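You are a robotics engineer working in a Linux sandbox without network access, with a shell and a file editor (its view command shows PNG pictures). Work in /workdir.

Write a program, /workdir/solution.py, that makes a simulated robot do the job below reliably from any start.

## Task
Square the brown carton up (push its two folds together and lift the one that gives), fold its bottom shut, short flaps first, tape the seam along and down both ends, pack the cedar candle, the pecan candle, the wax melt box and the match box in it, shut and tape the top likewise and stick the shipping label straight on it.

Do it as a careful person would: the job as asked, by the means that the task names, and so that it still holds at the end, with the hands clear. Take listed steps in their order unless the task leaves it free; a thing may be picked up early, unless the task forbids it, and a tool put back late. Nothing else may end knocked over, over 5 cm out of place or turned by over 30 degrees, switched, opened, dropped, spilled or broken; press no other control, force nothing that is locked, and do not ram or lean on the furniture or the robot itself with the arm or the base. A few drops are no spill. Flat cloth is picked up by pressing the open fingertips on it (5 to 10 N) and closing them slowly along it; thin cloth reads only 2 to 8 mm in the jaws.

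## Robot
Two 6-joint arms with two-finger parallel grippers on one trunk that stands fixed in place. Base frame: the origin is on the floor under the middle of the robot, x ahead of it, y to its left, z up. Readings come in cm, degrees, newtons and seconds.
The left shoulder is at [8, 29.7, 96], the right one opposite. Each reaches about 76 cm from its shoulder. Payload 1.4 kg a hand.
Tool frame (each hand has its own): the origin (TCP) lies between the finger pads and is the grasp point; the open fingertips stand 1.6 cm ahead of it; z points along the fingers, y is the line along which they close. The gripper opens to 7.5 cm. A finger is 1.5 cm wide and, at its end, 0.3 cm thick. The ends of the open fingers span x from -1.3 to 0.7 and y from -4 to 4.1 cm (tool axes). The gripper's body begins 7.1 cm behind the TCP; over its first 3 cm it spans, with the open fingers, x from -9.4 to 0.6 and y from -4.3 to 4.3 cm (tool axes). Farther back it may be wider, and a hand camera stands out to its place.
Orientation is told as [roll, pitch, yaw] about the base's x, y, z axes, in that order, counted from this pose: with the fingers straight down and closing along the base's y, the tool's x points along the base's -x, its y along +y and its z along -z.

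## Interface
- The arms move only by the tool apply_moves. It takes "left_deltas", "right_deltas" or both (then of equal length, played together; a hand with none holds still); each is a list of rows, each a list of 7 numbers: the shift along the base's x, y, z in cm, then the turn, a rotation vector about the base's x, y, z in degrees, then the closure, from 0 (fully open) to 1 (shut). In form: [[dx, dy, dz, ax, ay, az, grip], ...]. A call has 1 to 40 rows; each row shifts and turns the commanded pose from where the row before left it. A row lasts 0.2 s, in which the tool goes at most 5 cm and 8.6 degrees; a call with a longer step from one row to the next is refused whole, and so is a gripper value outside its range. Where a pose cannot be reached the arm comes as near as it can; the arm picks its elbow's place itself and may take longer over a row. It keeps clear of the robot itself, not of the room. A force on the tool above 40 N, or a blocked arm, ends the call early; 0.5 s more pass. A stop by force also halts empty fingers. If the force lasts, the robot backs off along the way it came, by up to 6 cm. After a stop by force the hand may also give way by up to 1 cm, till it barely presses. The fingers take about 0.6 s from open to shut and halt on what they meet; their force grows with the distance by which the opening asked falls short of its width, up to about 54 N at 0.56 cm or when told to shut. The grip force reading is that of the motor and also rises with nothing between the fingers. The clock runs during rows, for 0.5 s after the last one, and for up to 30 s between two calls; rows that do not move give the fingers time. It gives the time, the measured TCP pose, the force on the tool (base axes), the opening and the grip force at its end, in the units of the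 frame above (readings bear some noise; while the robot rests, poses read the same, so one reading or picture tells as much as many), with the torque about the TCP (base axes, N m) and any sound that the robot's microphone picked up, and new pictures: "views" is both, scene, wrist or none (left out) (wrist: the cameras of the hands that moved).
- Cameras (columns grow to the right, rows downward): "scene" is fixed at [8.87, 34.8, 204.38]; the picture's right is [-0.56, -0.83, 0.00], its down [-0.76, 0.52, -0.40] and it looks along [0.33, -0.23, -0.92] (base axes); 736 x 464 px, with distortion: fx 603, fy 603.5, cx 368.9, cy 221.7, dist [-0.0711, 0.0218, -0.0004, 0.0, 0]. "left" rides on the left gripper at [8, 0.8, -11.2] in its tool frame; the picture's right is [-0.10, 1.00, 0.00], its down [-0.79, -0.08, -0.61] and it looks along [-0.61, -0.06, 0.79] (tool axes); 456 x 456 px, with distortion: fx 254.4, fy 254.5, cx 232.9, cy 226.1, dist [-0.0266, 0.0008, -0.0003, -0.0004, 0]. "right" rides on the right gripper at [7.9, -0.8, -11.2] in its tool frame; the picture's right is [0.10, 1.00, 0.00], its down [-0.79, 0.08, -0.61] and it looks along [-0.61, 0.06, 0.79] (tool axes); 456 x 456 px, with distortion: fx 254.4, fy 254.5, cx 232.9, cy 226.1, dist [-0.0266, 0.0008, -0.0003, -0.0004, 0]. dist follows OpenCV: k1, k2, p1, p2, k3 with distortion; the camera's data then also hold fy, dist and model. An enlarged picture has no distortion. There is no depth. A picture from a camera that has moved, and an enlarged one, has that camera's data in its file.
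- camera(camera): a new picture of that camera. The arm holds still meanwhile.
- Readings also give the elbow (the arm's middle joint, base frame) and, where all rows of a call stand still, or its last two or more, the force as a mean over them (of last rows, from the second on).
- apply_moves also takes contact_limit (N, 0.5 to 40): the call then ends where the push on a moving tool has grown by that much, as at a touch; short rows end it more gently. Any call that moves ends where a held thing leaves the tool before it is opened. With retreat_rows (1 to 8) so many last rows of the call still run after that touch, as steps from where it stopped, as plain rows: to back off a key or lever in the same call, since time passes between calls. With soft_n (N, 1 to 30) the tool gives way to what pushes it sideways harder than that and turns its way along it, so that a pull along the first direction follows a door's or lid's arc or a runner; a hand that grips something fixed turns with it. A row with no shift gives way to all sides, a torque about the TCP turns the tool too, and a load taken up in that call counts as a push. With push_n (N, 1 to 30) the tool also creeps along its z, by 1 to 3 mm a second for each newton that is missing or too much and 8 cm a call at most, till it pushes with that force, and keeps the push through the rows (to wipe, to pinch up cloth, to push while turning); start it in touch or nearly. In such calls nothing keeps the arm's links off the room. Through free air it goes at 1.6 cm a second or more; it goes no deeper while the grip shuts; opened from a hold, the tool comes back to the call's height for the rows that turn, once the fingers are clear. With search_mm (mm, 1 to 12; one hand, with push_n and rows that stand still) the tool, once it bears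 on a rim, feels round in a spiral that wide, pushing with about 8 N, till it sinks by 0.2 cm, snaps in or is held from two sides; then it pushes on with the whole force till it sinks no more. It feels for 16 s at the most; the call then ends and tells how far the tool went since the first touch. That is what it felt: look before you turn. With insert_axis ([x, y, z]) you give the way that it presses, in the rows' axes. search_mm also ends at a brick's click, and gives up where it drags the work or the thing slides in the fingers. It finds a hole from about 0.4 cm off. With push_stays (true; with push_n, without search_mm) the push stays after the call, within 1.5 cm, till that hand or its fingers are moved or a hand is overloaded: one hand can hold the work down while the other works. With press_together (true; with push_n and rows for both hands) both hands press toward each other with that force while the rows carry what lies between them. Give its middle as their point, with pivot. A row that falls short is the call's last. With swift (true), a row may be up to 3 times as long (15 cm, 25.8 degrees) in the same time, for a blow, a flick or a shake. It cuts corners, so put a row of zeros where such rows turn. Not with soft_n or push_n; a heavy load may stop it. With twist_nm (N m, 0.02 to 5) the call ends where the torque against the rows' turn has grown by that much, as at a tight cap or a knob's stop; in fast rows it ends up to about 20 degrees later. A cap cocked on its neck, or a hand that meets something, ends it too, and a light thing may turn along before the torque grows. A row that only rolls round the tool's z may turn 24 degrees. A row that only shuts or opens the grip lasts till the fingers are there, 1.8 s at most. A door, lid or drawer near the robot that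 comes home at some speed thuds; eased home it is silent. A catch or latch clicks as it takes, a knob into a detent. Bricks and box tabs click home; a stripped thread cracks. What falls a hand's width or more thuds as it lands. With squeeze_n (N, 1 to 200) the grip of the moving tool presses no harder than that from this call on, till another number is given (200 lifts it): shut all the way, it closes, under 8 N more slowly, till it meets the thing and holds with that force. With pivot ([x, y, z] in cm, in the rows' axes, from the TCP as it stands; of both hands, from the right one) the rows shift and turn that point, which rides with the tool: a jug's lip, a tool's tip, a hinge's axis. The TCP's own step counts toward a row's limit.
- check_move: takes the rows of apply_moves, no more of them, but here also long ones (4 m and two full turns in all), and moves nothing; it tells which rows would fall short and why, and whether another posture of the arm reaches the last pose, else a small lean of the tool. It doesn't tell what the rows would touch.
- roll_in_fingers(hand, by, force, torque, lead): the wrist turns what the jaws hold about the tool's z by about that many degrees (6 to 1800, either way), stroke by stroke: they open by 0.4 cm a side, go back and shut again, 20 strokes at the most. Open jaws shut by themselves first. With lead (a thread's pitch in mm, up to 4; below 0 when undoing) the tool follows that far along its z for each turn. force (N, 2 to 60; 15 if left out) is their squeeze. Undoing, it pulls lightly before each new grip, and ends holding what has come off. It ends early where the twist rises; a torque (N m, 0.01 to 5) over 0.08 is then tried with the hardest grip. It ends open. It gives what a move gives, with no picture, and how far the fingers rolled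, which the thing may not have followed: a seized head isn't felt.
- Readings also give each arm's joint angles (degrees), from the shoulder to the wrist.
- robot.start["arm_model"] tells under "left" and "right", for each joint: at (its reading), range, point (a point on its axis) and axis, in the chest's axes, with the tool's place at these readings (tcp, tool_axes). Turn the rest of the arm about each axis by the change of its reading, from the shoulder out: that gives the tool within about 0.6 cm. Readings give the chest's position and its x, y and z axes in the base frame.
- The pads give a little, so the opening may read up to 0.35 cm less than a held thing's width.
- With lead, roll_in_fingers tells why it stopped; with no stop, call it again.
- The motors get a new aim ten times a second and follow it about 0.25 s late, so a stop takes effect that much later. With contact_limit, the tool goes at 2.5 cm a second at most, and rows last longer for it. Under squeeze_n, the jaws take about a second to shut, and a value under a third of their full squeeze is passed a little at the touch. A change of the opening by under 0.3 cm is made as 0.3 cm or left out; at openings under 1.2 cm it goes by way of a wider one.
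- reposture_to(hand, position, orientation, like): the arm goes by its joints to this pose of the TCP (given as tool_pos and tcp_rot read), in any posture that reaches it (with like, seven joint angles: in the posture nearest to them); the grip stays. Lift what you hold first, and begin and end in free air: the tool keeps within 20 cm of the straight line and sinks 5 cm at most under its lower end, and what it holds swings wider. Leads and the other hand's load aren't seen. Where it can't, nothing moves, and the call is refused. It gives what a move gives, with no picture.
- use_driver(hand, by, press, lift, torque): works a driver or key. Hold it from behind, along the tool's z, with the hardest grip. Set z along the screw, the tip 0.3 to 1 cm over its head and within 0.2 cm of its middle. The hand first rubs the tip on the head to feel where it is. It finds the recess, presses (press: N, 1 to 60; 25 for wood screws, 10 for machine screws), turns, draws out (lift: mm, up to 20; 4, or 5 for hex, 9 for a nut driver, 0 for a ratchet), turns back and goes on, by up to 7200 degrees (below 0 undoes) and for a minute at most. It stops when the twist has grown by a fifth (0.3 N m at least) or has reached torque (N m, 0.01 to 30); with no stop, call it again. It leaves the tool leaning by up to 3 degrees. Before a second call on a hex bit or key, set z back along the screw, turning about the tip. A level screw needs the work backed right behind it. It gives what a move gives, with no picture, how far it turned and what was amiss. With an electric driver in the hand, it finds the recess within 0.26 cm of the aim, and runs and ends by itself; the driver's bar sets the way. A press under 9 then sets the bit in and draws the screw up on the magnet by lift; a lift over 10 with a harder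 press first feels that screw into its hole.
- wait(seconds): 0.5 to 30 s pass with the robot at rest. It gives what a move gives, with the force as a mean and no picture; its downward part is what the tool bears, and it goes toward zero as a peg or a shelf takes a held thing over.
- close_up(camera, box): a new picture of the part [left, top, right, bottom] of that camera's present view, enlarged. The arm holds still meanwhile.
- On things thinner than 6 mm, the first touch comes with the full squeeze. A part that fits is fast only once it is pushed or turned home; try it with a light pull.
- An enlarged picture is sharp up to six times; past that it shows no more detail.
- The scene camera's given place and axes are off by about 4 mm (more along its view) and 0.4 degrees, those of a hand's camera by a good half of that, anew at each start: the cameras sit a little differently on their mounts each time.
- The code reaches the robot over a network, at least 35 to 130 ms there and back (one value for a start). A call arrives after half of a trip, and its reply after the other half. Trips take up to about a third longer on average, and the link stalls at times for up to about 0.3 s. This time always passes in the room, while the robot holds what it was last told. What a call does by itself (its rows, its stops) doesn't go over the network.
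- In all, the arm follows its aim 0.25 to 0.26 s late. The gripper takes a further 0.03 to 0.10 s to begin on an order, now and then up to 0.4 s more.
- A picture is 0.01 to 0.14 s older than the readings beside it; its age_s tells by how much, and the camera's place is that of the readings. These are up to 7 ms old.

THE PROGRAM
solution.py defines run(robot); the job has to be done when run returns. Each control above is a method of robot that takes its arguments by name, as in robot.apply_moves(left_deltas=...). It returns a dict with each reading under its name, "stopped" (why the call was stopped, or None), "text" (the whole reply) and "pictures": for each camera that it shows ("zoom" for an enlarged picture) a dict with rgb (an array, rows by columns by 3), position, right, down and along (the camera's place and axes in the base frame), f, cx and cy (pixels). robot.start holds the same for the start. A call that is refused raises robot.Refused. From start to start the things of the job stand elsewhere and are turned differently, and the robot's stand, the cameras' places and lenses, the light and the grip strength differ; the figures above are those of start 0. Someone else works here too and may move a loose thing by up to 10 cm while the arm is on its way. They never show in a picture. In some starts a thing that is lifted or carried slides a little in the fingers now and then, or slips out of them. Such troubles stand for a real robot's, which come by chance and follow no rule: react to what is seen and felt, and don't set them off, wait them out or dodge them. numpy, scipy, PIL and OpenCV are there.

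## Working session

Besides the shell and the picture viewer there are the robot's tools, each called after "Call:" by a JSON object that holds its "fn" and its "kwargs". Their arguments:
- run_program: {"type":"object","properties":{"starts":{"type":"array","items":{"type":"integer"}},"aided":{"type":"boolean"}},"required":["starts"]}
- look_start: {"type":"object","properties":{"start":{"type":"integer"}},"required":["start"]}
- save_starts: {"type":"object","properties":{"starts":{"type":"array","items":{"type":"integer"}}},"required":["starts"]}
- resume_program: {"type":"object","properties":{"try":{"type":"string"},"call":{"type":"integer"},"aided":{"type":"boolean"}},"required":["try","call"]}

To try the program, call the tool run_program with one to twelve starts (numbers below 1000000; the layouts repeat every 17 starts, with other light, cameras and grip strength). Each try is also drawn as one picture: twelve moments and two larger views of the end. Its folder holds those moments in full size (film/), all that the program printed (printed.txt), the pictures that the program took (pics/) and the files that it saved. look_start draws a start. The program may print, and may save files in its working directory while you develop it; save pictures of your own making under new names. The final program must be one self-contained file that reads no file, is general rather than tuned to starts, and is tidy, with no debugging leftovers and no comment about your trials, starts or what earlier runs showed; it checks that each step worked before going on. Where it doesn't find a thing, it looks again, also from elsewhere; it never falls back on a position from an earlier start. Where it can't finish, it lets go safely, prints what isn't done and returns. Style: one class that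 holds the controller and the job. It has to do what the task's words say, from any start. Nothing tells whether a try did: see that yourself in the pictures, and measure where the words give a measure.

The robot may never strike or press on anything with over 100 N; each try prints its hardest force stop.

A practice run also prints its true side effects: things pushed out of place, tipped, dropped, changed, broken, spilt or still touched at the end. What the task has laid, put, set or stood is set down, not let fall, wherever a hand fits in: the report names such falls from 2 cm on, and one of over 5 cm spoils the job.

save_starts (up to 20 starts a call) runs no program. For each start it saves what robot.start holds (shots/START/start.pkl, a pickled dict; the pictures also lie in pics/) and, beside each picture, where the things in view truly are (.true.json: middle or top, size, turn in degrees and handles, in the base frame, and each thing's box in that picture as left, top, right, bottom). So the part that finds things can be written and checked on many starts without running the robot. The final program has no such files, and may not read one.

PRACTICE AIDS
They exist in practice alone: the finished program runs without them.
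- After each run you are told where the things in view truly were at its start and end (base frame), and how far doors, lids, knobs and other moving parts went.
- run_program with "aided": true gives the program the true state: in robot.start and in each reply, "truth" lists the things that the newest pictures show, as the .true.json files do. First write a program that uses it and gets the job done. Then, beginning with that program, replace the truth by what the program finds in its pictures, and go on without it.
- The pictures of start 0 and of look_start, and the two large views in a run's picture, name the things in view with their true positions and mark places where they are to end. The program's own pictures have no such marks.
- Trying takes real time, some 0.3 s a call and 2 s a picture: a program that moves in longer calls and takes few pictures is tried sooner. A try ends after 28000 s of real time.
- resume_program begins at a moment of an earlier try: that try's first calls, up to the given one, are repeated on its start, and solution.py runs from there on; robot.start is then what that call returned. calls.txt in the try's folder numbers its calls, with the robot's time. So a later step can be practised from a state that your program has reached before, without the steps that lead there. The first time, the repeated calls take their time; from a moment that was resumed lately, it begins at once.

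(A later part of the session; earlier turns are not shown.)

```bash
cd /workdir; ls; wc -l src/*.py; ls runs 2>/dev/null | tail -15; nproc
```

```text
bak
dev
pics
runs
shots
solution.py
src
start0
   160 src/dev.py
   512 src/p0_geom.py
   334 src/p0_vis.py
   243 src/p1_ctl.py
   262 src/p2_see.py
   176 src/p3_open.py
    91 src/p4_turn.py
    89 src/p5_fold.py
   221 src/p6_gun.py
   195 src/p7_pack.py
   153 src/p8_job.py
  2436 total
078_start14
078_start2
078_start7
078_start8
079_start2
080_start102
080_start105
080_start106
080_start107
080_start108
080_start110
080_start112
080_start114
080_start116
080_start118
2
```

```bash
cd /workdir; cat src/p0_geom.py
```

```text
"""Makes up a flat carton, packs it, tapes it and labels it with a two-armed robot.

Lengths are in cm, angles in degrees, forces in N. Poses are 4 x 4 matrices in the base frame.
"""
import contextlib
import itertools
import re

import cv2
import numpy as np
from scipy.optimize import least_squares
from scipy.sparse.csgraph import dijkstra
from scipy.spatial.transform import Rotation

X, Y, Z = np.eye(3)
DOWN = np.diag([-1., 1., -1.])
SIDE = {'left': 1, 'right': -1}
OTHER = {'left': 'right', 'right': 'left'}
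TABLE, TRAY = 76., 76.4
FREE_AIR, ATTEMPTS = 3., 4
NO_LOAD, NO_WEIGHT = np.zeros((0, 4)), (0., np.zeros(3))

# The arms. Joints: swing, shoulder, elbow, wrist pitch, wrist yaw, roll.
SHOULDER_OUT, UPPER_ARM, FOREARM, WRIST_LINK = 2., 26.4, 25.22, 7.4
WRIST = np.array([-4.4, 0, -16.63])
FINGERTIP = np.array([0, 0, 1.6])
TIP_BALLS = 16
PALM = np.array([.65, 0, -2.2])
JOINT_LOW = np.array([-140, -88, 3, -74.2, -88, -118])
JOINT_HIGH = np.array([140, 118, 161.2, 101.8, 88, 118])
LINK_GUARD = np.array([.6, .3, 1.1, 2.9, 1, 0, 0, 0, 0, 1.5, 1])
JOINT_STIFFNESS = np.array([80., 80, 80, 10, 10, 10])
# How large the errors usually are. An arm's: six joint offsets, its camera's shift and turn, its base's shift and tilt.
ARM_ERRORS = np.array([1, 1, 1, 2.5, 2, 2, .2, .2, .25, .25, .25, .25, .8, .8, .5, .6, .6])
SCENE_ERRORS = np.array([.4, .4, .5, .35, .35, .35])
JOINT_PLAY = .2
GOOD_FIT = .42
CAMERA, SIGHT = np.array([8, 0, -11.2]), np.array([-.22, 0, .975])

# The carton. Its frame has x toward the left wall, y toward the back wall and z toward the top.
LENGTH, WIDTH, CARD, FLAP = 21., 14.5, .35, 7.35
LONG_HINGE, SHORT_HINGE = 5.1, 4.7
LONG_WALLS = ('front', 'back')
WALLS = {'front': LENGTH, 'back': LENGTH, 'left': WIDTH, 'right': WIDTH}
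HINGE = {wall: LONG_HINGE if wall in LONG_WALLS else SHORT_HINGE for wall in WALLS}
REACH, FLOOR = LONG_HINGE + FLAP, CARD / 2 - SHORT_HINGE
FLAT, OVERBEND = 2., 135.
ENTRY_GAP, FOLD_LEANS = .7, {'left': (-27, -22), 'right': (15, 5, -5, -13)}
PINCH, PINCH_ROLL, ITEM_SQUEEZE = 8., 15., 14.
# The way of the fingers astride a wall: how far below its hinge, and how far inside of it.
ASTRIDE = (-8, .8), (-5.5, .8), (-3, 1.2), (-1, 1.6), (.4, 1.6), (1.8, 1.6), (3.2, 1.6), (3.2, .4)

# The tape gun. Its frame has its origin at the head end of the handle, x toward the head and z along the roll's axis.
GUN_HEIGHT, GUN_WEIGHT, HANDLE_WIDTH = 2.9, 5., 2.2
HUB, HUB_RADIUS, HANDLE = np.array([5.9, 2.8, 2.5]), 3.67, np.array([-6.5, 0, 0])
GUN_CENTRE, ROLLER, ROLLER_RADIUS = np.array([4., 1, 0]), np.array([16.55, -3.3, 0]), 1.2
GUN_BALLS = np.array([(x, 0, 0, 1.7) for x in (-11.5, -9, -6.5, -4, -1.5)]
                     + [(6.15 + 2.7 * np.cos(a), 2.7 + 2.7 * np.sin(a), 0, 3.1) for a in np.arange(8) * np.pi / 4]
                     + [(x, y, z, 1.3) for x, y in ((1, -1.3), (8, -2), (13, -2), (16.5, -3.3)) for z in (-1.7, 1.7)])

# The roller's way round the seam: along it, above it, the gun's lean, and the push along the seam and down.
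ONTO_THE_TOP = [(3, 5, -40, 0, 0), (3, 3, -40, 0, 0), (3, 1.2, -40, 0, 0), (3, 1.2, -40, 0, 7)]
UP_THE_WALL = [(-15, -6, 0, 0, 0), (-13.5, -6, 3, 0, 0), (-12.05, -6, 6, 0, 0), (-12.05, -6, 6, 6, 0),
               (-12.05, -3, 6, 6, 0), (-12.05, -1, 6, 4, 0), (-12.05, .4, 6, 1.8, 0), (-10, 1.3, 4, 0, 0),
               (-8.3, 1.2, -2, 0, 5), (-5, 1.2, -17, 0, 7), (-1, 1.2, -31, 0, 7), (3, 1.2, -40, 0, 7)]
DOWN_THE_WALL = [(6, 1.2, -45, 0, 7), (9.5, 1.2, -50, 0, 6), (11.5, 1, -52, 0, 3), (12.05, -.5, -52, -1.5, 0),
                 (12.05, -2, -52, -5, 0), (12.05, -5.5, -52, -6, 0)]
CUT = [(12.05, -5.5, -40, -3, 2), (13.5, -5.5, -25, 0, 3), (16, -5.5, -10, 0, 3), (18, -1, -10, 0, 0)]

# The label lies on its feeder. Its frame has x toward its far end.
LABEL_LENGTH, LABEL_WIDTH, LABEL_HEIGHT, LABEL_BITE = 11.4, 7.6, 83.5, 1.3
LABEL_DROOP, LABEL_DIP, LABEL_ASIDE, DAB = 16., 30., 2.6, 7.

# Colours as the direction and its spread in the plane of log(red / green) and log(blue / green).
HUES = {'green': (-138, 25), 'orange': (-54, 14), 'red': (-10, 17), 'purple': (55, 35), 'teal': (178, 20)}


def vec(*values):
    return np.array(values, float)


def unit(v):
    return v / np.linalg.norm(v, axis=-1, keepdims=True)


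def sin(degrees):
    return np.sin(np.radians(degrees))


def cos(degrees):
    return np.cos(np.radians(degrees))


def heading(v):
    return np.degrees(np.arctan2(v[1], v[0]))


def wrap(degrees, period=360):
    return (degrees + period / 2) % period - period / 2


def rot(axis, degrees):
    return Rotation.from_rotvec(unit(np.asarray(axis, float)) * degrees, degrees=True).as_matrix()


def rotvec(R):
    return Rotation.from_matrix(R).as_rotvec(degrees=True)


def axes(z, x):
    """The rotation whose z is the given one and whose x is as near to the given one as can be."""
    z = unit(np.asarray(z, float))
    x = unit(x - z * np.dot(x, z))
    return np.column_stack([x, np.cross(z, x), z])


def pose(position=(0, 0, 0), R=np.eye(3)):
    M = np.eye(4)
    M[:3, :3], M[:3, 3] = R, position
    return M


def tip_pose(point, R, aside=0.):
    """The tool pose that has the end of the fingers, or a place so far aside of it along y, at this point."""
    return pose(point - R @ (FINGERTIP + aside * Y), R)


def leaning(yaw=0., outward=0., leftward=0.):
    """The tool's axes with the fingers swung from straight down, all then turned by the yaw."""
    return rot(Z, yaw) @ rot(X, leftward) @ rot(Y, -outward) @ DOWN


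def nudge(p, point):
    """A shift by the first three values and a turn about the point by the last three."""
    return pose(point + p[:3], Rotation.from_rotvec(p[3:], degrees=True).as_matrix()) @ pose(-point)


def apply(M, points):
    return np.asarray(points, float) @ M[:3, :3].T + M[:3, 3]


def inverse(M):
    return np.linalg.inv(M)


def shifted(M, step):
    return pose(step) @ M


def backed(M, distance):
    return M @ pose((0, 0, -distance))


def turned(M, point, axis, degrees):
    R = rot(axis, degrees)
    return pose(point - R @ point, R) @ M


def blend(A, B, s):
    turn = Rotation.from_rotvec(s * rotvec(B[:3, :3] @ A[:3, :3].T), degrees=True).as_matrix()
    return pose(A[:3, 3] + s * (B[:3, 3] - A[:3, 3]), turn @ A[:3, :3])


def steps_between(A, B, step, turn):
    far = max(np.linalg.norm(B[:3, 3] - A[:3, 3]) / step, np.linalg.norm(rotvec(B[:3, :3] @ A[:3, :3].T)) / turn)
    return max(1, int(np.ceil(far - 1e-6)))


def densified(poses, step=3., turn=10.):
    out = [poses[0]]
    for A, B in zip(poses, poses[1:]):
        n = steps_between(A, B, step, turn)
        out += [blend(A, B, k / n) for k in range(1, n + 1)]
    return np.array(out)


def in_step(paths, step, turn):
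    """Cuts the hands' paths into equally many short steps, so that they reach their waypoints together."""
    rows = {hand: [path[0]] for hand, path in paths.items()}
    for i in range(max(map(len, paths.values())) - 1):
        legs = {hand: (path[min(i, len(path) - 1)], path[min(i + 1, len(path) - 1)]) for hand, path in paths.items()}
        n = max(steps_between(A, B, step, turn) for A, B in legs.values())
        for hand, (A, B) in legs.items():
            rows[hand] += [blend(A, B, k / n) for k in range(1, n + 1)]
    return rows


def arm_base(hand):
    return vec(6, 30 * SIDE[hand], 96)


def solve_joints(hand, M, offsets=0., give=0.):
    """The joint angles for tool poses, and how far inside their limits they are (below 0: out of reach).

    Give: the degrees that the wrist's joints have to keep in hand in order to press.
    """
    R = M[..., :3, :3]
    wrist = M[..., :3, 3] + R @ WRIST - arm_base(hand)
    swing = np.arctan2(wrist[..., 1], wrist[..., 0])
    out = np.stack([np.cos(swing), np.sin(swing), 0 * swing], -1)
    z = R[..., 2]
    pitch = np.arctan2((z * out).sum(-1), -z[..., 2])
    r = (wrist * out).sum(-1) - SHOULDER_OUT - WRIST_LINK * np.sin(pitch)
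    up = wrist[..., 2] + WRIST_LINK * np.cos(pitch)
    span = np.hypot(r, up)
    elbow = np.arccos(np.clip((span ** 2 - UPPER_ARM ** 2 - FOREARM ** 2) / (2 * UPPER_ARM * FOREARM), -1, 1))
    shoulder = np.arctan2(r, up) - np.arctan2(FOREARM * np.sin(elbow), UPPER_ARM + FOREARM * np.cos(elbow))
    k = out * np.cos(pitch)[..., None] + Z * np.sin(pitch)[..., None]
    yaw = np.arcsin(np.clip((z * np.cross(Z, out)).sum(-1), -1, 1))
    roll = np.arctan2((R[..., 1] * k).sum(-1), -(R[..., 0] * k).sum(-1))
    q = wrap(np.degrees(np.stack([swing, shoulder, elbow, np.pi - pitch - shoulder - elbow, yaw, roll], -1)))
    margin = (np.minimum(q - offsets - JOINT_LOW, JOINT_HIGH - q + offsets) - give * (np.arange(6) > 2)).min(-1)
    return q, np.minimum(margin, 15 * (UPPER_ARM + FOREARM - 0.5 - span))


def arm_frames(hand, q):
    """The tool poses for joint angles, with a point on each joint's axis and that axis."""
    swing, shoulder, elbow, bend, yaw, roll = np.radians(np.moveaxis(q, -1, 0))[..., None]
    out = X * np.cos(swing) + Y * np.sin(swing)
    side = np.cross(Z, out)
    link = lambda a: out * np.sin(a) + Z * np.cos(a)
    total = shoulder + elbow + bend
    p0 = arm_base(hand) + 0 * out
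    p1 = p0 + SHOULDER_OUT * out
    p2 = p1 + UPPER_ARM * link(shoulder)
    p3 = p2 + FOREARM * link(shoulder + elbow)
    p4 = p3 + WRIST_LINK * link(total)
    k = link(total - np.pi / 2)
    z = link(total) * np.cos(yaw) + side * np.sin(yaw)
    x = -k * np.cos(roll) - np.cross(z, k) * np.sin(roll)
    M = np.zeros(q.shape[:-1] + (4, 4))
    M[..., :3, :3] = np.stack([x, np.cross(z, x), z], -1)
    M[..., :3, 3] = p4 - M[..., :3, :3] @ WRIST
    M[..., 3, 3] = 1
    return M, np.stack([p0, p1, p2, p3, p4, p4], -2), np.stack([Z + 0 * z, side, side, side, k, z], -2)


def loaded(hand, M, force, point=None):
    """The command that leaves the soft arm at M while the tool exerts this force at the point."""
    q = solve_joints(hand, M)[0]
    _, points, joint_axes = arm_frames(hand, q)
    point = apply(M, FINGERTIP) if point is None else point
    torque = np.cross(joint_axes, point - points) @ force / 100
    return arm_frames(hand, np.clip(q + np.degrees(torque / JOINT_STIFFNESS), JOINT_LOW + 1, JOINT_HIGH - 1))[0]


def base_error(hand, errors):
    return nudge(np.r_[errors[12:], 0], arm_base(hand))


def true_pose(hand, read, errors):
    """Where the tool truly is when the arm, which has these errors, reads that pose."""
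    return base_error(hand, errors) @ arm_frames(hand, solve_joints(hand, read)[0] + errors[:6])[0]


def read_pose(hand, true, errors):
    return arm_frames(hand, solve_joints(hand, inverse(base_error(hand, errors)) @ true)[0] - errors[:6])[0]


def camera_error(hand, read, errors):
    """The motion that takes the hand's camera from where it is read to where it truly is."""
    return true_pose(hand, read, errors) @ nudge(errors[6:12], CAMERA) @ inverse(read)


def hand_balls(hand, gap):
    """Balls (x, y, z, radius in the tool frame) that cover the fingers, the gripper's body and its camera."""
    balls = []
    for z, out, radius, xs in ((1.35, .15, .25, (-.35, .35)), (0, .3, .35, (.25, -.6, -1.3)),
                               (-2, .55, .6, (0, -1.5, -3)), (-4.3, 1.1, 1, (-.4, -2.5, -4.5)),
                               (-5.8, 1.9, 1, (-.4, -3, -6, -8.5))):
        balls += [(x, s * (gap / 2 + out), z, radius) for s in (-1, 1) for x in xs]
    balls += [(x, y, -7.5, 1.3) for x in (-.6, -4.4, -8.2) for y in (-3.1, 0, 3.1)]
    balls += [(-8.3, 0, -9.5, 1.5), (-4.4, 0, -10.5, 3), (-4.4, 0, -13.5, 3.1), (-4.4, 0, -16.6, 3.3)]
    balls += [(x, SIDE[hand] * .5, -11.5, .7) for x in (1, 2.5, 4, 5.5)] + [(8.7, SIDE[hand] * .8, -11.8, 1.8)]
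    return np.array(balls)


def arm_balls(hand, q, tool_balls):
    """Balls in the base frame that cover the arm, after those that ride on its tool."""
    M, points, joint_axes = arm_frames(hand, q)
    shoulder, elbow, pitch, wrist = np.moveaxis(points[..., 1:5, :], -2, 0)
    k, along = joint_axes[..., 4, :], unit(pitch - elbow)
    knee = elbow + 5.8 * np.cross(along, joint_axes[..., 2, :]) + 1.4 * along
    links = [(wrist + 5.3 * k, 3.7), ((wrist + 4 * k + pitch) / 2, 3.7), (pitch, 4.4), (elbow, 5), (knee, 4.6)]
    links += [(knee + (pitch - knee) * t, 3.9) for t in (.2, .4, .6, .8)]
    links += [(elbow + (shoulder - elbow) * t, 3.9) for t in (.2, .4)]
    riding = np.einsum('...ij,kj->...ki', M[..., :3, :3], tool_balls[:, :3]) + M[..., None, :3, 3]
    centres = np.concatenate([riding, np.stack([p for p, _ in links], -2)], -2)
    radii = np.r_[tool_balls[:, 3], [r for _, r in links]]
    return np.concatenate([centres, np.broadcast_to(radii[:, None], centres.shape[:-1] + (1,))], -1)


def box_gap(balls, box):
    """The least distance from the balls to a box given as (pose of its middle, half sizes)."""
    M, half = box
    d = np.abs((balls[..., :3] - M[:3, 3]) @ M[:3, :3]) - half
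    return (np.linalg.norm(np.maximum(d, 0), axis=-1) + np.minimum(d.max(-1), 0) - balls[..., 3]).min(-1)


def arm_gap(balls, others):
    """The least distance between two arms, less what the robot itself keeps free round their links."""
    r, s = (b[..., 3] + np.r_[np.zeros(b.shape[-2] - len(LINK_GUARD)), LINK_GUARD] for b in (balls, others))
    d = np.linalg.norm(balls[..., :, None, :3] - others[..., None, :, :3], axis=-1)
    return (d - r[..., :, None] - s[..., None, :]).min((-1, -2))


def box_corners(M, half):
    return apply(M, np.array(list(itertools.product((-1, 1), repeat=3))) * half)


def spun(degrees, axis=2):
    """A turn about the frame's x, y or z as a pose."""
    M, (i, j) = np.eye(4), ((1, 2), (2, 0), (0, 1))[axis]
    M[[i, i, j, j], [i, j, i, j]] = cos(degrees), -sin(degrees), sin(degrees), cos(degrees)
    return M


def wall_frame(wall, angle=90.):
    """The pose of the middle of a wall's inner face in the carton's frame, y inward."""
    if wall in LONG_WALLS:
        side = 1 if wall == 'back' else -1
        return pose(side * WIDTH / 2 * vec(-cos(angle), sin(angle), 0)) @ spun(90 + 90 * side)
    return pose(SIDE[wall] * LENGTH / 2 * X) @ spun(90 + 90 * SIDE[wall] - angle)


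def flap_frame(wall, end, fold=0., angle=90.):
    """A flap's pose at the middle of its hinge: x along it, y toward its inner side, z out to its edge."""
    return wall_frame(wall, angle) @ pose((0, -CARD / 2, end * HINGE[wall]), np.diag([end, 1., end])) @ spun(-fold, 0)


def carton_plates(K, folds=None, angle=90.):
    """The walls and flaps as boxes. Folds holds the flaps' angles by (wall, end); end is 1 on top, -1 below."""
    plates = {}
    for wall, width in WALLS.items():
        plates['carton ' + wall] = (K @ wall_frame(wall, angle) @ pose((0, -CARD / 2, 0)), vec(width / 2, CARD / 2, HINGE[wall]))
        for end in (1, -1):
            flap = flap_frame(wall, end, (folds or {}).get((wall, end), 0.), angle) @ pose((0, 0, FLAP / 2))
            plates[f'carton {wall} {end}'] = (K @ flap, vec(width / 2 - .3, CARD / 2, FLAP / 2))
    return plates


def plate_corners(plates):
    return np.concatenate([box_corners(*plate) for plate in plates.values()])


def plate_points(plates):
    grid = np.array([(x, 0, z) for x in np.linspace(-1, 1, 7) for z in (-1, 0, 1)])
    return np.concatenate([apply(M, grid * half) for M, half in plates.values()])


def standing(K, folds=None, angle=90.):
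    """The carton's pose raised or lowered so that it rests on the table."""
    return shifted(K, (TABLE - plate_corners(carton_plates(K, folds, angle))[:, 2].min()) * Z)


def lying(flat, angle):
    """The carton's pose while it lies on its front wall, whose frame has x toward the top flaps."""
    return flat @ pose((0, -WIDTH / 2 * cos(angle), CARD + WIDTH / 2 * sin(angle)), np.column_stack([Y, Z, X]))


def lying_frame(K, angle):
    """The frame of the front wall on which the carton lies."""
    return K @ inverse(lying(np.eye(4), angle))


def carry_path(start, end, corners, lift=1., count=12):
    """Carton poses from start to end with its lowest corner just clear of the table."""
    path = []
    for s in np.linspace(0, 1, count):
        K = blend(start, end, s)
        path.append(shifted(K, (TABLE + lift * min(1, 6 * s, 6 - 6 * s) - apply(K, corners)[:, 2].min()) * Z))


def turning_holds(start, end):
    """Where to hold the carton so that its own weight turns it: low down, on the side that is to rise."""
    return [pose((0, 4, 3) * (end[2, :3] - low * start[2, :3])) for low in (.7, .3)]


def sliding_holds(K):
    """Where to hold the standing carton in order to slide it: by its short walls, or else by its long ones."""
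    return [pose(2 * Z), pose(2 * Z) @ spun(90 * np.sign(K[1, 1]))]


def pinch_span(hold):
    return np.abs(hold[:2, 0]) @ (LENGTH, WIDTH) + 2 * CARD + .6


def project(picture, points):
    """The pixels at which a picture shows these points."""
    d = np.asarray(points, float) - picture['position']
    depth = np.maximum(d @ picture['along'], 1e-3)
    x, y = d @ picture['right'] / depth, d @ picture['down'] / depth
    if picture.get('dist') is not None:
        k1, k2, p1, p2, k3 = picture['dist']
        r = np.minimum(x * x + y * y, 2.5)
        g = 1 + r * (k1 + r * (k2 + r * k3))
        x, y = x * g + 2 * p1 * x * y + p2 * (r + 2 * x * x), y * g + p1 * (r + 2 * y * y) + 2 * p2 * x * y
    return np.stack([picture['f'] * x + picture['cx'], picture.get('fy', picture['f']) * y + picture['cy']], -1)


def in_view(picture, points, border=2):
    pixels = project(picture, points)
    return ((pixels > border).all(-1) & (pixels < np.array(picture['rgb'].shape[1::-1]) - 1 - border).all(-1)
            & (unit(points - picture['position']) @ picture['along'] > .55))


def moved_picture(picture, M):
    """The picture as if its camera stood moved by M."""
    turn = {name: M[:3, :3] @ picture[name] for name in ('right', 'down', 'along')}
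    return {**picture, **turn, 'position': apply(M, picture['position'])}


def rays(picture, pixels):
    pixels = np.asarray(pixels, float)
    K = np.array([[picture['f'], 0, picture['cx']], [0, picture.get('fy', picture['f']), picture['cy']], [0, 0, 1]])
    dist = None if picture.get('dist') is None else np.array(picture['dist'], float)
    n = cv2.undistortPoints(pixels.reshape(-1, 1, 2), K, dist).reshape(pixels.shape)
    return n[..., :1] * np.array(picture['right']) + n[..., 1:] * np.array(picture['down']) + picture['along']


def on_plane(picture, pixels, height):
    d = rays(picture, pixels)
    return picture['position'] + d * ((height - picture['position'][2]) / d[..., 2:])


def seen_at(picture, image, points):
    """The values of an image of the picture's size at a grid of points in space; zero outside of it."""
    pixels = project(picture, points).astype(np.float32)
    return cv2.remap(image, pixels[..., 0], pixels[..., 1], cv2.INTER_LINEAR)


def grid(frame, xs, ys, z=0.):
    return apply(frame, np.stack(np.broadcast_arrays(xs[:, None], ys[None, :], z), -1))


def tint(picture, blur=1.):
    """For each pixel: the logs of red and of blue over green, and the log of green."""
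    logs = np.log(cv2.GaussianBlur(picture['rgb'].astype(np.float32), (0, 0), blur) + 6)
    return np.dstack([logs[..., 0] - logs[..., 1], logs[..., 2] - logs[..., 1], logs[..., 1]])


def card_likeness(picture, inside):
    """From 1 where a pixel has the colour that the points on the carton have, to -1; 0 on the robot's black parts."""
    tints = tint(picture)
    samples = seen_at(picture, tints, inside).reshape(-1, 3)
    samples = samples[(samples[:, 0] > .05) & (samples[:, 1] < -.15)]
    if not len(samples):
        return np.zeros(tints.shape[:2], np.float32)
    card = np.median(samples[samples[:, 0] <= np.quantile(samples[:, 0], .7)], axis=0)
    apart = np.hypot((tints[..., 0] - card[0]) / .115, (tints[..., 1] - card[1]) / .22)
    black = (tints[..., 2] < card[2] - .45) & (np.hypot(tints[..., 0], tints[..., 1]) < .22)
    return np.where(black, 0, np.clip(2.5 * (1 - apart), -1, 1)).astype(np.float32)


def palm_pose(K, end, wall, style, angle):
    """The pose of a hand whose fingers lie with their flat side on a flap's edge.

    Style: the place along the flap, the fingers' heading off the inward one, their dip at first and at last, the roll.
    """
    along, across, first, last, roll = np.moveaxis(np.asarray(style, float), -1, 0)
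    dip = first + (last - first) * np.clip((angle - 40) / 45, 0, 1)
    R = Rotation.from_euler('ZXZ', np.stack([across, -90 - dip, 90 + roll], -1), degrees=True).as_matrix()
    edge = apply(flap_frame(wall, end, angle), np.stack(np.broadcast_arrays(along, -CARD / 2, FLAP), -1))
    M = np.zeros(R.shape[:-2] + (4, 4))
    M[..., :3, :3], M[..., :3, 3], M[..., 3, 3] = R, apply(inverse(flap_frame(wall, end)), edge) - R @ PALM, 1
    return K @ flap_frame(wall, end) @ M


def creasing_path(K, flap, style):
    """The poses of a hand that goes astride a wall. Style: the place along the wall, the lean along it and at first across it, the roll."""
    along, lean, across, roll = style
    turn = lambda depth: spun(across * np.interp(depth, [-8, 3.2], [1, .15]), 0) @ spun(lean, 1) @ pose(R=DOWN) @ spun(roll)
    return K @ flap_frame(*flap) @ [tip_pose(vec(along, middle, -depth), turn(depth)[:3, :3]) for depth, middle in ASTRIDE]


def seam_frame(K, end):
    """The pose of the middle of the seam at this end: x along it, z out of the carton."""
    return K @ pose((0, 0, end * (LONG_HINGE + CARD / 2)), np.diag([1., end, end]))


def gun_grip(tilt, along, facing):
    """The tool's pose in the gun's frame: tilted toward the head, its camera on that side (facing 1) or behind (-1)."""
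    return pose((along, 0, 0), axes(vec(sin(tilt), 0, -cos(tilt)), facing * X))


def gun_on(seam, along, height, lean):
    """The gun's pose with its roller at this place over the seam, the handle leaning back by so many degrees."""
    R = np.column_stack([vec(sin(lean), 0, -cos(lean)), vec(-cos(lean), 0, -sin(lean)), Y])
    return seam @ pose(vec(along, 0, height) - R @ ROLLER, R)


def moved_balls(M, balls):
    return np.c_[apply(M, balls[:, :3]), balls[:, 3]]


def label_grip(roll, turn, slid=(0, 0, 0)):
    """The tool's pose in the frame of the label's pinched end. Slid: how far it has shifted along and across, and turned."""
    return pose((*slid[:2], 0)) @ spun(turn + slid[2]) @ tip_pose(np.zeros(3), axes(X, roll * Y))


def label_end(label, dip, raised=0.):
    """The frame of the pinched end of the label, which dips by so many degrees and is raised about the far end by so many."""
    chord = LABEL_LENGTH - LABEL_BITE - np.interp(raised, [20, 45], [0, .2])
    return label @ pose(LABEL_LENGTH / 2 * X + chord * vec(-cos(raised), 0, sin(raised))) @ spun(dip, 1)


def hanging_label(droop):
    """Points along the sides of the label in the frame of its pinched end, from which it bends down by so many degrees."""
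    slopes = droop * (1 - np.linspace(.95, .05, 10) ** 3)
    line = np.cumsum(np.c_[cos(slopes), 0 * slopes, -sin(slopes)], 0) * (LABEL_LENGTH - LABEL_BITE) / 10
    return np.concatenate([np.vstack([-LABEL_BITE * X, line]) + side * LABEL_WIDTH / 2 * Y for side in (-1, 1)])
```

```bash
cd /workdir; cat src/p0_vis.py
```

```text
def first_hits(origin, directions, boxes):
    """For each ray: how far it runs before it meets a box (infinite where it meets none), and that face's normal."""
    frames, halves = map(np.array, zip(*boxes))
    start = np.einsum('bji,bj->bi', frames[:, :3, :3], origin - frames[:, :3, 3])
    d = np.einsum('bji,nj->nbi', frames[:, :3, :3], directions) + 1e-12
    near, far = (-np.sign(d) * halves - start) / d, (np.sign(d) * halves - start) / d
    length = np.where((near.max(-1) < far.min(-1)) & (far.min(-1) > 0), near.max(-1), np.inf)
    ray, box = np.arange(len(d)), length.argmin(1)
    return length[ray, box], frames[box, :3, near[ray, box].argmax(-1)]


def hidden(eye, points, balls):
    """Whether one of the balls lies between the eye and each point."""
    d, to_ball = points - eye, balls[:, :3] - eye
    along = unit(d) @ to_ball.T
    across = (to_ball ** 2).sum(1) - along ** 2
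    return ((across < balls[:, 3] ** 2) & (along > 3) & (along < np.linalg.norm(d, axis=-1)[..., None])).any(-1)


def shown(picture, points):
    """Whether the points lie in the picture and the robot does not hide them."""
    return in_view(picture, points) & ~hidden(picture['position'], points, picture['balls'])


def edge_samples(boxes, spacing):
    """Points along the boxes' edges: the box's number, the point in units of its half sizes, and the edge's axis."""
    rows = []
    for number, (_, half) in enumerate(boxes):
        for axis in range(3):
            count = int(2 * half[axis] / spacing)
            rows += [(number, *np.roll((t, a, b), axis), axis) for a in (-1, 1) for b in (-1, 1)
                     for t in (2 * np.arange(count) + 1) / max(count, 1) - 1]
    rows = np.array(rows)
    return rows[:, 0].astype(int), rows[:, 1:4], rows[:, 4].astype(int)


def on_boxes(boxes, numbers, local):
    frames, halves = map(np.array, zip(*boxes))
    return np.einsum('nij,nj->ni', frames[numbers, :3, :3], local * halves[numbers]) + frames[numbers, :3, 3]


def visible_edges(picture, boxes, spacing):
    """The edge samples that the picture shows, their normals in it, and whether they lie on the outline (normal outward)."""
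    numbers, local, axis = edge_samples(boxes, spacing)
    points, eye = on_boxes(boxes, numbers, local), picture['position']
    pixels = project(picture, points)
    tangents = project(picture, on_boxes(boxes, numbers, local + .01 * np.eye(3)[axis])) - pixels
    normals = unit(tangents[:, ::-1] * (1, -1) + 1e-9)
    distance = np.linalg.norm(points - eye, axis=1)
    step = (.12 * picture['f'] / distance)[:, None] * normals
    ways = [unit(rays(picture, pixels + side * step)) for side in (-1, 1)]
    (before, one), (after, other) = (first_hits(eye, way, boxes) for way in ways)
    outline = np.isinf(before) != np.isinf(after)
    gap = np.abs(((ways[0] * before.clip(0, 1e3)[:, None] - ways[1] * after.clip(0, 1e3)[:, None]) * one).sum(1))
    inner = np.isfinite(before + after) & ((np.abs((one * other).sum(1)) < .93) | (gap > .3))
    keep = (outline | inner) & (first_hits(eye, unit(points - eye), boxes)[0] > distance - .1) & shown(picture, points)
    normals[np.isinf(before)] *= -1
    return numbers[keep], local[keep], normals[keep], outline[keep]


def edge_evidence(picture, likeness, pixels, normals, outline, offsets):
    """From 0 to 1: how much the picture looks like each edge sample at each of its offsets along the normal."""
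    pitch = np.abs(offsets[:, 1] - offsets[:, 0]).mean()
    layers = np.dstack([tint(picture, max(.7, .6 * pitch)), likeness])
    along = normals[:, None, ::-1] * (1, -1)
    lines = [(pixels[:, None] + offsets[..., None] * normals[:, None] + s * pitch * along).astype(np.float32)
             for s in (-4, -2, 0, 2, 4)]
    values = np.mean([cv2.remap(layers, line[..., 0], line[..., 1], cv2.INTER_LINEAR, borderMode=cv2.BORDER_REPLICATE)
                      for line in lines], 0)
    side = lambda width, way: np.mean([np.roll(values, -way * k, 1) for k in range(1, width + 1)], 0)
    contrast = np.linalg.norm((side(1, 1) - side(1, -1))[..., :3] * (3, 2, 1), axis=-1)
    contrast = contrast / (contrast + .15)
    inside, outside = side(4, -1)[..., 3], side(4, 1)[..., 3]
    evidence = np.where(outline[:, None], (.3 + .7 * contrast) * np.clip(inside - outside, 0, 1.2) + .3 * contrast * inside.clip(0),
                        .7 * contrast * np.maximum(inside, outside).clip(0))
    evidence[:, :4] = evidence[:, -4:] = 0
    return evidence


def fit_boxes(views, build, guess, spread, reaches, random, spacing=1.):
    """The parameters for which the boxes that build makes of them lie on the edges in the pictures, and how well (0 to 1).

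    Views: pictures with the likeness of their pixels to the thing. Reaches: cm searched in each round.
    """
    guess, spread = np.array(guess, float), np.array(spread, float)
    best, bins = guess, 24
    for reach in reaches:
        boxes, moved = build(best), [build(best + step) for step in np.diag(.02 * spread)]
        slopes, evidence = [], []
        for picture, likeness in views:
            numbers, local, normals, outline = visible_edges(picture, boxes, spacing)
            if len(numbers) < 8:
                continue
            points = on_boxes(boxes, numbers, local)
            pixels = project(picture, points)
            pitch = np.maximum(.5, reach / bins * picture['f'] / ((points - picture['position']) @ picture['along']))
            slopes.append([((project(picture, on_boxes(b, numbers, local)) - pixels) * normals).sum(1) / pitch / .02 for b in moved])
            evidence.append(edge_evidence(picture, likeness, pixels, normals, outline, pitch[:, None] * np.arange(-bins - 4, bins + 5)))
        if not slopes:
            return guess, 0.
        slopes, evidence = np.hstack(slopes), np.vstack(evidence)
        step, quality = climb(slopes, evidence, (best - guess) / spread, random)
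        best = best + step * spread
    return best, quality


def climb(slopes, evidence, strayed, random):
    """The step of the parameters, in units of their spread, that gathers the most evidence, sought from coarse to fine."""
    count, width = evidence.shape
    places, rows = np.arange(width), np.arange(count)
    shape = np.linalg.inv(np.eye(len(slopes)) + slopes @ slopes.T / count / (width / 6) ** 2)
    steps = random.multivariate_normal(0 * strayed, shape, 1500) * random.uniform(.2, 1.5, (1500, 1))
    steps[0] = 0
    for blur in (4, 3, 2, 1.5, 1, 1, .7, .7):
        field = (evidence[:, None] * np.exp(-.5 * ((places[:, None] - places) / blur) ** 2)).max(-1)
        at = np.clip(steps @ slopes + width // 2, 0, width - 1.001)
        low = at.astype(int)
        gathered = (field[rows, low] * (low + 1 - at) + field[rows, low + 1] * (at - low)).sum(1)
        order = np.argsort(((steps + strayed) ** 2).sum(1) * .25 - gathered)[:60]
        kept, quality = steps[order], gathered[order[0]] / count
        jitter = random.normal(size=(600, len(slopes))) * (random.random((600, len(slopes))) < .3) @ np.linalg.cholesky(shape).T
        pairs = kept[random.integers(60, size=(3, 600))]
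        steps = np.vstack([kept, pairs[0] + .6 * (pairs[1] - pairs[2]) + .12 * blur * jitter])
    return kept[0], quality


def colour_masks(picture, colour):
    """Masks of the pixels that have this colour, from a lenient one to a strict one."""
    red, blue, light = np.moveaxis(tint(picture, .8), -1, 0)
    strength = np.hypot(red, blue)
    if colour == 'white':
        return [(strength < .17) & (light > level) for level in (4.85, 5.1, 5.3)]
    hue, spread = HUES[colour]
    near = np.abs(wrap(np.degrees(np.arctan2(blue, red)) - hue)) < spread
    return [near & (strength > level) for level in (.13, .25, .42, .62)]


def colour_likeness(picture, colour):
    """From 1 where a pixel has this colour to -1 where it has another; 0 on the robot's black parts."""
    red, blue, light = np.moveaxis(tint(picture, .8), -1, 0)
    hue, spread = HUES[colour]
    strength, off = np.hypot(red, blue), np.abs(wrap(np.degrees(np.arctan2(blue, red)) - hue))
    likeness = np.minimum(2.5 * (1 - off / spread), 8 * (strength - .3)).clip(-1, 1)
    return np.where((strength < .22) & (light < 4.4), 0, likeness).astype(np.float32)


def blobs(picture, colour):
    """The rays to the convex outlines of this colour's patches that lie wholly in the picture."""
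    for mask in colour_masks(picture, colour):
        for contour in cv2.findContours(mask.astype(np.uint8), cv2.RETR_EXTERNAL, cv2.CHAIN_APPROX_SIMPLE)[0]:
            hull = cv2.convexHull(contour)[:, 0]
            if cv2.contourArea(hull) > 60 and hull.min() > 0 and (hull.max(0) < np.array(mask.shape[::-1]) - 1).all():
                yield rays(picture, hull)


def fit_outline(picture, outline, build, spread):
    """The parameters for which the convex shape that build makes of them has this outline, and the misfit in cm."""
    middle = unit(unit(outline).mean(0))
    frame = axes(middle, picture['right'])
    ways = frame[:, :2] @ np.array([cos(np.arange(0, 360, 15)), sin(np.arange(0, 360, 15))])
    extent = lambda d: (d / (d @ middle)[:, None] @ ways).max(0)
    distance = (build(np.zeros(len(spread))).mean(0) - picture['position']) @ middle
    misfit = lambda p: (extent(build(p[1:] * spread) - picture['position']) - extent(outline)) * distance + .06 * p[0]
    p = least_squares(lambda p: np.r_[misfit(p) / .12, p], np.zeros(len(spread) + 1), diff_step=1e-3, max_nfev=15).x
    return p[1:] * spread, np.sqrt(np.mean(misfit(p) ** 2))


def sightings(picture, colour, shape):
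    """The places, turned about the vertical, at which a patch of this colour fits the shape, each with its misfit in cm."""
    size = cv2.contourArea(cv2.convexHull(shape[:, :2].astype(np.float32)))
    for outline in blobs(picture, colour):
        if outline[:, 2].max() > -.3:
            continue
        flat = (picture['position'] + outline * (shape[:, 2].mean() - picture['position'][2]) / outline[:, 2:])[:, :2]
        centre, (long, short), yaw = cv2.minAreaRect(flat.astype(np.float32))
        if .6 * size < long * short < 3.5 * size:
            place = lambda p: pose((centre[0] + p[0], centre[1] + p[1], 0)) @ spun(yaw + 90 * (short > long) + p[2])
            p, misfit = fit_outline(picture, outline, lambda p: apply(place(p), shape), vec(3, 3, 30))
            yield misfit, place(p)


def disc(radius, x, y, z):
    return np.array([(x + radius * cos(a), y + radius * sin(a), z) for a in range(0, 360, 10)])


def block(length, width, low, high):
    return box_corners(pose((0, 0, (low + high) / 2)), vec(length, width, high - low) / 2)


def flat_carton(picture):
    """The frame of the flat carton's front wall where the picture looks most like it, and how much it does (up to 1)."""
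    xs, ys = np.arange(10, 85, .5), np.arange(-60, 60, .5)
    points = grid(np.eye(4), xs, ys, TABLE + .7)
    red, blue, _ = np.moveaxis(seen_at(picture, tint(picture), points), -1, 0)
    visible = shown(picture, points)
    brown = visible & (red > .1) & (blue < -.2)
    if brown.sum() < 2000:
        return None, 0.
    light = np.quantile(red[brown], .08) + .07
    likeness = np.where(brown & (red < light), 1, -1).astype(np.float32) * visible
    found = []
    for yaw in range(-45, 46, 5):
        local = np.abs(grid(spun(-yaw), *[np.arange(-26, 26.1, .5)] * 2))
        beyond = np.maximum(local[..., 0] - REACH, local[..., 1] - (LENGTH + WIDTH) / 2)
        inside, ring = beyond < 0, (beyond > 0) & (beyond < 3)
        score = cv2.filter2D(likeness, -1, .7 * inside / inside.sum() - .3 * ring / ring.sum(), borderType=cv2.BORDER_CONSTANT)
        found.append((score.max(), yaw, *points.reshape(-1, 3)[score.argmax()][:2]))
    score, yaw, x, y = max(found)
    return pose((x, y, TABLE)) @ spun(yaw) @ pose((0, WIDTH / 2, 0)), score


def likeliest_shift(views, points, doubt):
    """The shift along x and y and the turn, within the doubt in cm, that put the most of these points on the thing."""
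    shifts = np.array(list(itertools.product(*[np.linspace(-doubt, doubt, 1 + 2 * int(doubt / 1.5 + .5))] * 2, (0,))))
    points, found = points[::2], []
    for yaw in np.linspace(-3, 3, 7) * min(8, 1.5 * doubt):
        moved = apply(turned(np.eye(4), points.mean(0), Z, yaw), points) + shifts[:, None]
        scores = sum(seen_at(picture, likeness, moved).mean(1) for picture, likeness in views) - .002 * np.linalg.norm(shifts, axis=1)
        found.append((scores.max() - .0005 * abs(yaw), *shifts[scores.argmax(), :2], yaw))
    return max(found)[1:]


def solve_errors(sights, middle):
    """From sights of the carton: the errors of its place (3), the scene camera (6) and each arm, and each sight's misfit."""
    usual = np.r_[2, 2, 3, SCENE_ERRORS, ARM_ERRORS, ARM_ERRORS]
    columns = {'scene': np.r_[:9], 'left': np.r_[:3, 9:26], 'right': np.r_[:3, 26:43]}

    def misfit(sight, p):
        camera, read, picture, points, pixels, normals = sight
        error = camera_error(camera, read, p[3:]) if camera in SIDE else nudge(p[3:], picture['position'])
        moved = apply(inverse(error) @ nudge(vec(p[0], p[1], 0, 0, 0, p[2]), middle), points)
        return ((project(picture, moved) - pixels) * normals).sum(1)

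    p, misfits = 0 * usual, np.ones(len(sights))
    for _ in range(4):
        A, b = np.diag(usual ** -2), -p / usual ** 2
        for sight, before in zip(sights, misfits):
            k = columns[sight[0]]
            r = misfit(sight, p[k])
            J = np.array([misfit(sight, p[k] + .01 * step) - r for step in np.eye(len(k))]).T / .01
            play = JOINT_PLAY * J[:, 3:9] * (sight[0] in SIDE)
            weighted = min(1, 2.5 / before) ** 3 * np.linalg.solve(np.eye(len(r)) * len(r) / 8 + play @ play.T, J)
            A[np.ix_(k, k)] += J.T @ weighted
            b[k] -= weighted.T @ r
        p = p + np.linalg.solve(A, b)
        misfits = [np.sqrt(np.mean(misfit(sight, p[columns[sight[0]]]) ** 2)) for sight in sights]
    return p, misfits


ITEMS = {'wax melt box': ('purple', block(7, 4.8, 0, 2.8), vec(7, 4.8, 2.8)),
         'match box': ('red', block(6.6, 4, 0, 2.2), vec(6.6, 4, 2.2)),
         'cedar candle': ('green', disc(2.35, 0, 0, 3.8), vec(5.4, 5.4, 3.8)),
         'pecan candle': ('orange', disc(2.35, 0, 0, 3.8), vec(5.4, 5.4, 3.8))}
# Where the goods go in the carton, clear of the short flaps' sweep: x and y as they are set down, and y in the end.
BERTHS = {'wax melt box': (-2.3, .3, 4.85), 'match box': (4.5, .3, 4.5),
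          'cedar candle': (-2, -2.8, -4.55), 'pecan candle': (2, -.8, -.8)}
GUN_RED = [(pose(HANDLE), vec(6.5, 1.05, 1.05))] + [(pose(HUB) @ spun(a), HUB_RADIUS * vec(.988, .197, .002)) for a in np.arange(8) * 22.5]
CARRY_GRIP, WORK_GRIP = gun_grip(12, -3.5, -1), gun_grip(10, -1.5, 1)


def top_of(picture, name, floor, half):
    """The place on a floor of these half sizes where the picture looks most like the thing's top, and how much (up to 1)."""
    colour, _, size = ITEMS[name]
    xs, ys, steps = (np.arange(-reach, reach + .01, .125) for reach in (*half, 4.5))
    likeness = seen_at(picture, colour_likeness(picture, colour), grid(floor, xs, ys, size[2]))
    found = []
    for yaw in [0] if 'candle' in name else range(-90, 90, 3):
        local = grid(spun(-yaw), steps, steps)[..., :2]
        if 'candle' in name:
            coloured, plain = (np.abs(np.linalg.norm(local, axis=-1) - radius) < .13 for radius in (2.05, 2.57))
        else:
            coloured, plain = (np.abs((size[:2] / 2 - np.abs(local)).min(-1) - depth) < .17 for depth in (.15, .7))
        score = cv2.filter2D(likeness, -1, (coloured / coloured.sum() - plain / plain.sum()) / 2, borderType=cv2.BORDER_REPLICATE)
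        i, j = np.unravel_index(score.argmax(), score.shape)
        found.append((score.max(), xs[i], ys[j], yaw))
    score, x, y, yaw = max(found)
    return pose((x, y, size[2] / 2)) @ spun(yaw), score


def item_grip(name, yaw, tilt, side=0.):
    """The tool's pose in the frame of the thing that it holds."""
    height = max(ITEMS[name][2][2] / 2 - 1.8, -.3)
    return spun(yaw) @ spun(side, 0) @ tip_pose(vec(.2, 0, height), rot(X, 180) @ rot(Y, tilt))


def item_balls(name):
    half = ITEMS[name][2] / 2
    rim = disc(half[0] - .7, 0, 0, 0)[::3] if 'candle' in name else block(*(2 * half[:2] - 1.2), 0, 0)[::2]
    return np.array([(x, y, z, .7) for x, y, _ in rim for z in (.7 - half[2], half[2] - .7)])


def tilt_inside(out):
    """The hand's tilt away from its camera that keeps it midway between the short flaps, so far out from the middle."""
    return 6 + 3 * out


def lean_inside(name, y):
    """The hand's lean to its side that keeps the wrist midway between the long flaps while the fingers are at y."""
    return np.sign(BERTHS[name][0]) * np.degrees(np.arcsin((y - 2.9) / 19))


def fingers_inside(name, x, y, height):
    """The tool's pose in the carton's frame, turned as for this thing's berth, with the fingertips over the floor there."""
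    side = np.sign(BERTHS[name][0])
    return (pose((x, y, FLOOR + height)) @ spun(180 * (side < 0)) @ spun(lean_inside(name, y), 0)
            @ tip_pose(np.zeros(3), rot(X, 180) @ rot(Y, tilt_inside(side * x))))


def berth(name, grip):
    """The tool's pose in the carton's frame as the thing, held with this grip, meets the floor at its berth."""
    x, y, *_ = BERTHS[name]
    hand = fingers_inside(name, x, y, 0)
    balls = moved_balls(hand @ inverse(grip), item_balls(name))
    return shifted(hand, np.r_[(x, y) - balls[:, :2].mean(0), FLOOR - (balls[:, 2] - balls[:, 3]).min()])


def tape_share(picture, frame, xs):
    """At which share of those places along the frame's x that the picture shows there is tape on both sides of the line."""
    points = grid(frame, xs, vec(-5.5, -4.5, 4.5, 5.5, -.7, .7))
    colours = seen_at(picture, tint(picture, 1.5), points)[..., :2]
    visible = shown(picture, points)
    if not visible[:, :4].any() or not visible[:, 4:].all(1).any():
        return 0.
    card = np.median(colours[:, :4][visible[:, :4]], axis=0)
    return (np.linalg.norm(colours[:, 4:] - card, axis=-1).min(1) > .13)[visible[:, 4:].all(1)].mean()


def quarters(K):
    """By how many quarter turns the carton is tumbled: 0 with its top up, 1 on its front wall, 2 with its bottom up."""
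    return round(heading((K[2, 2], K[2, 1])) / 90) % 4
```

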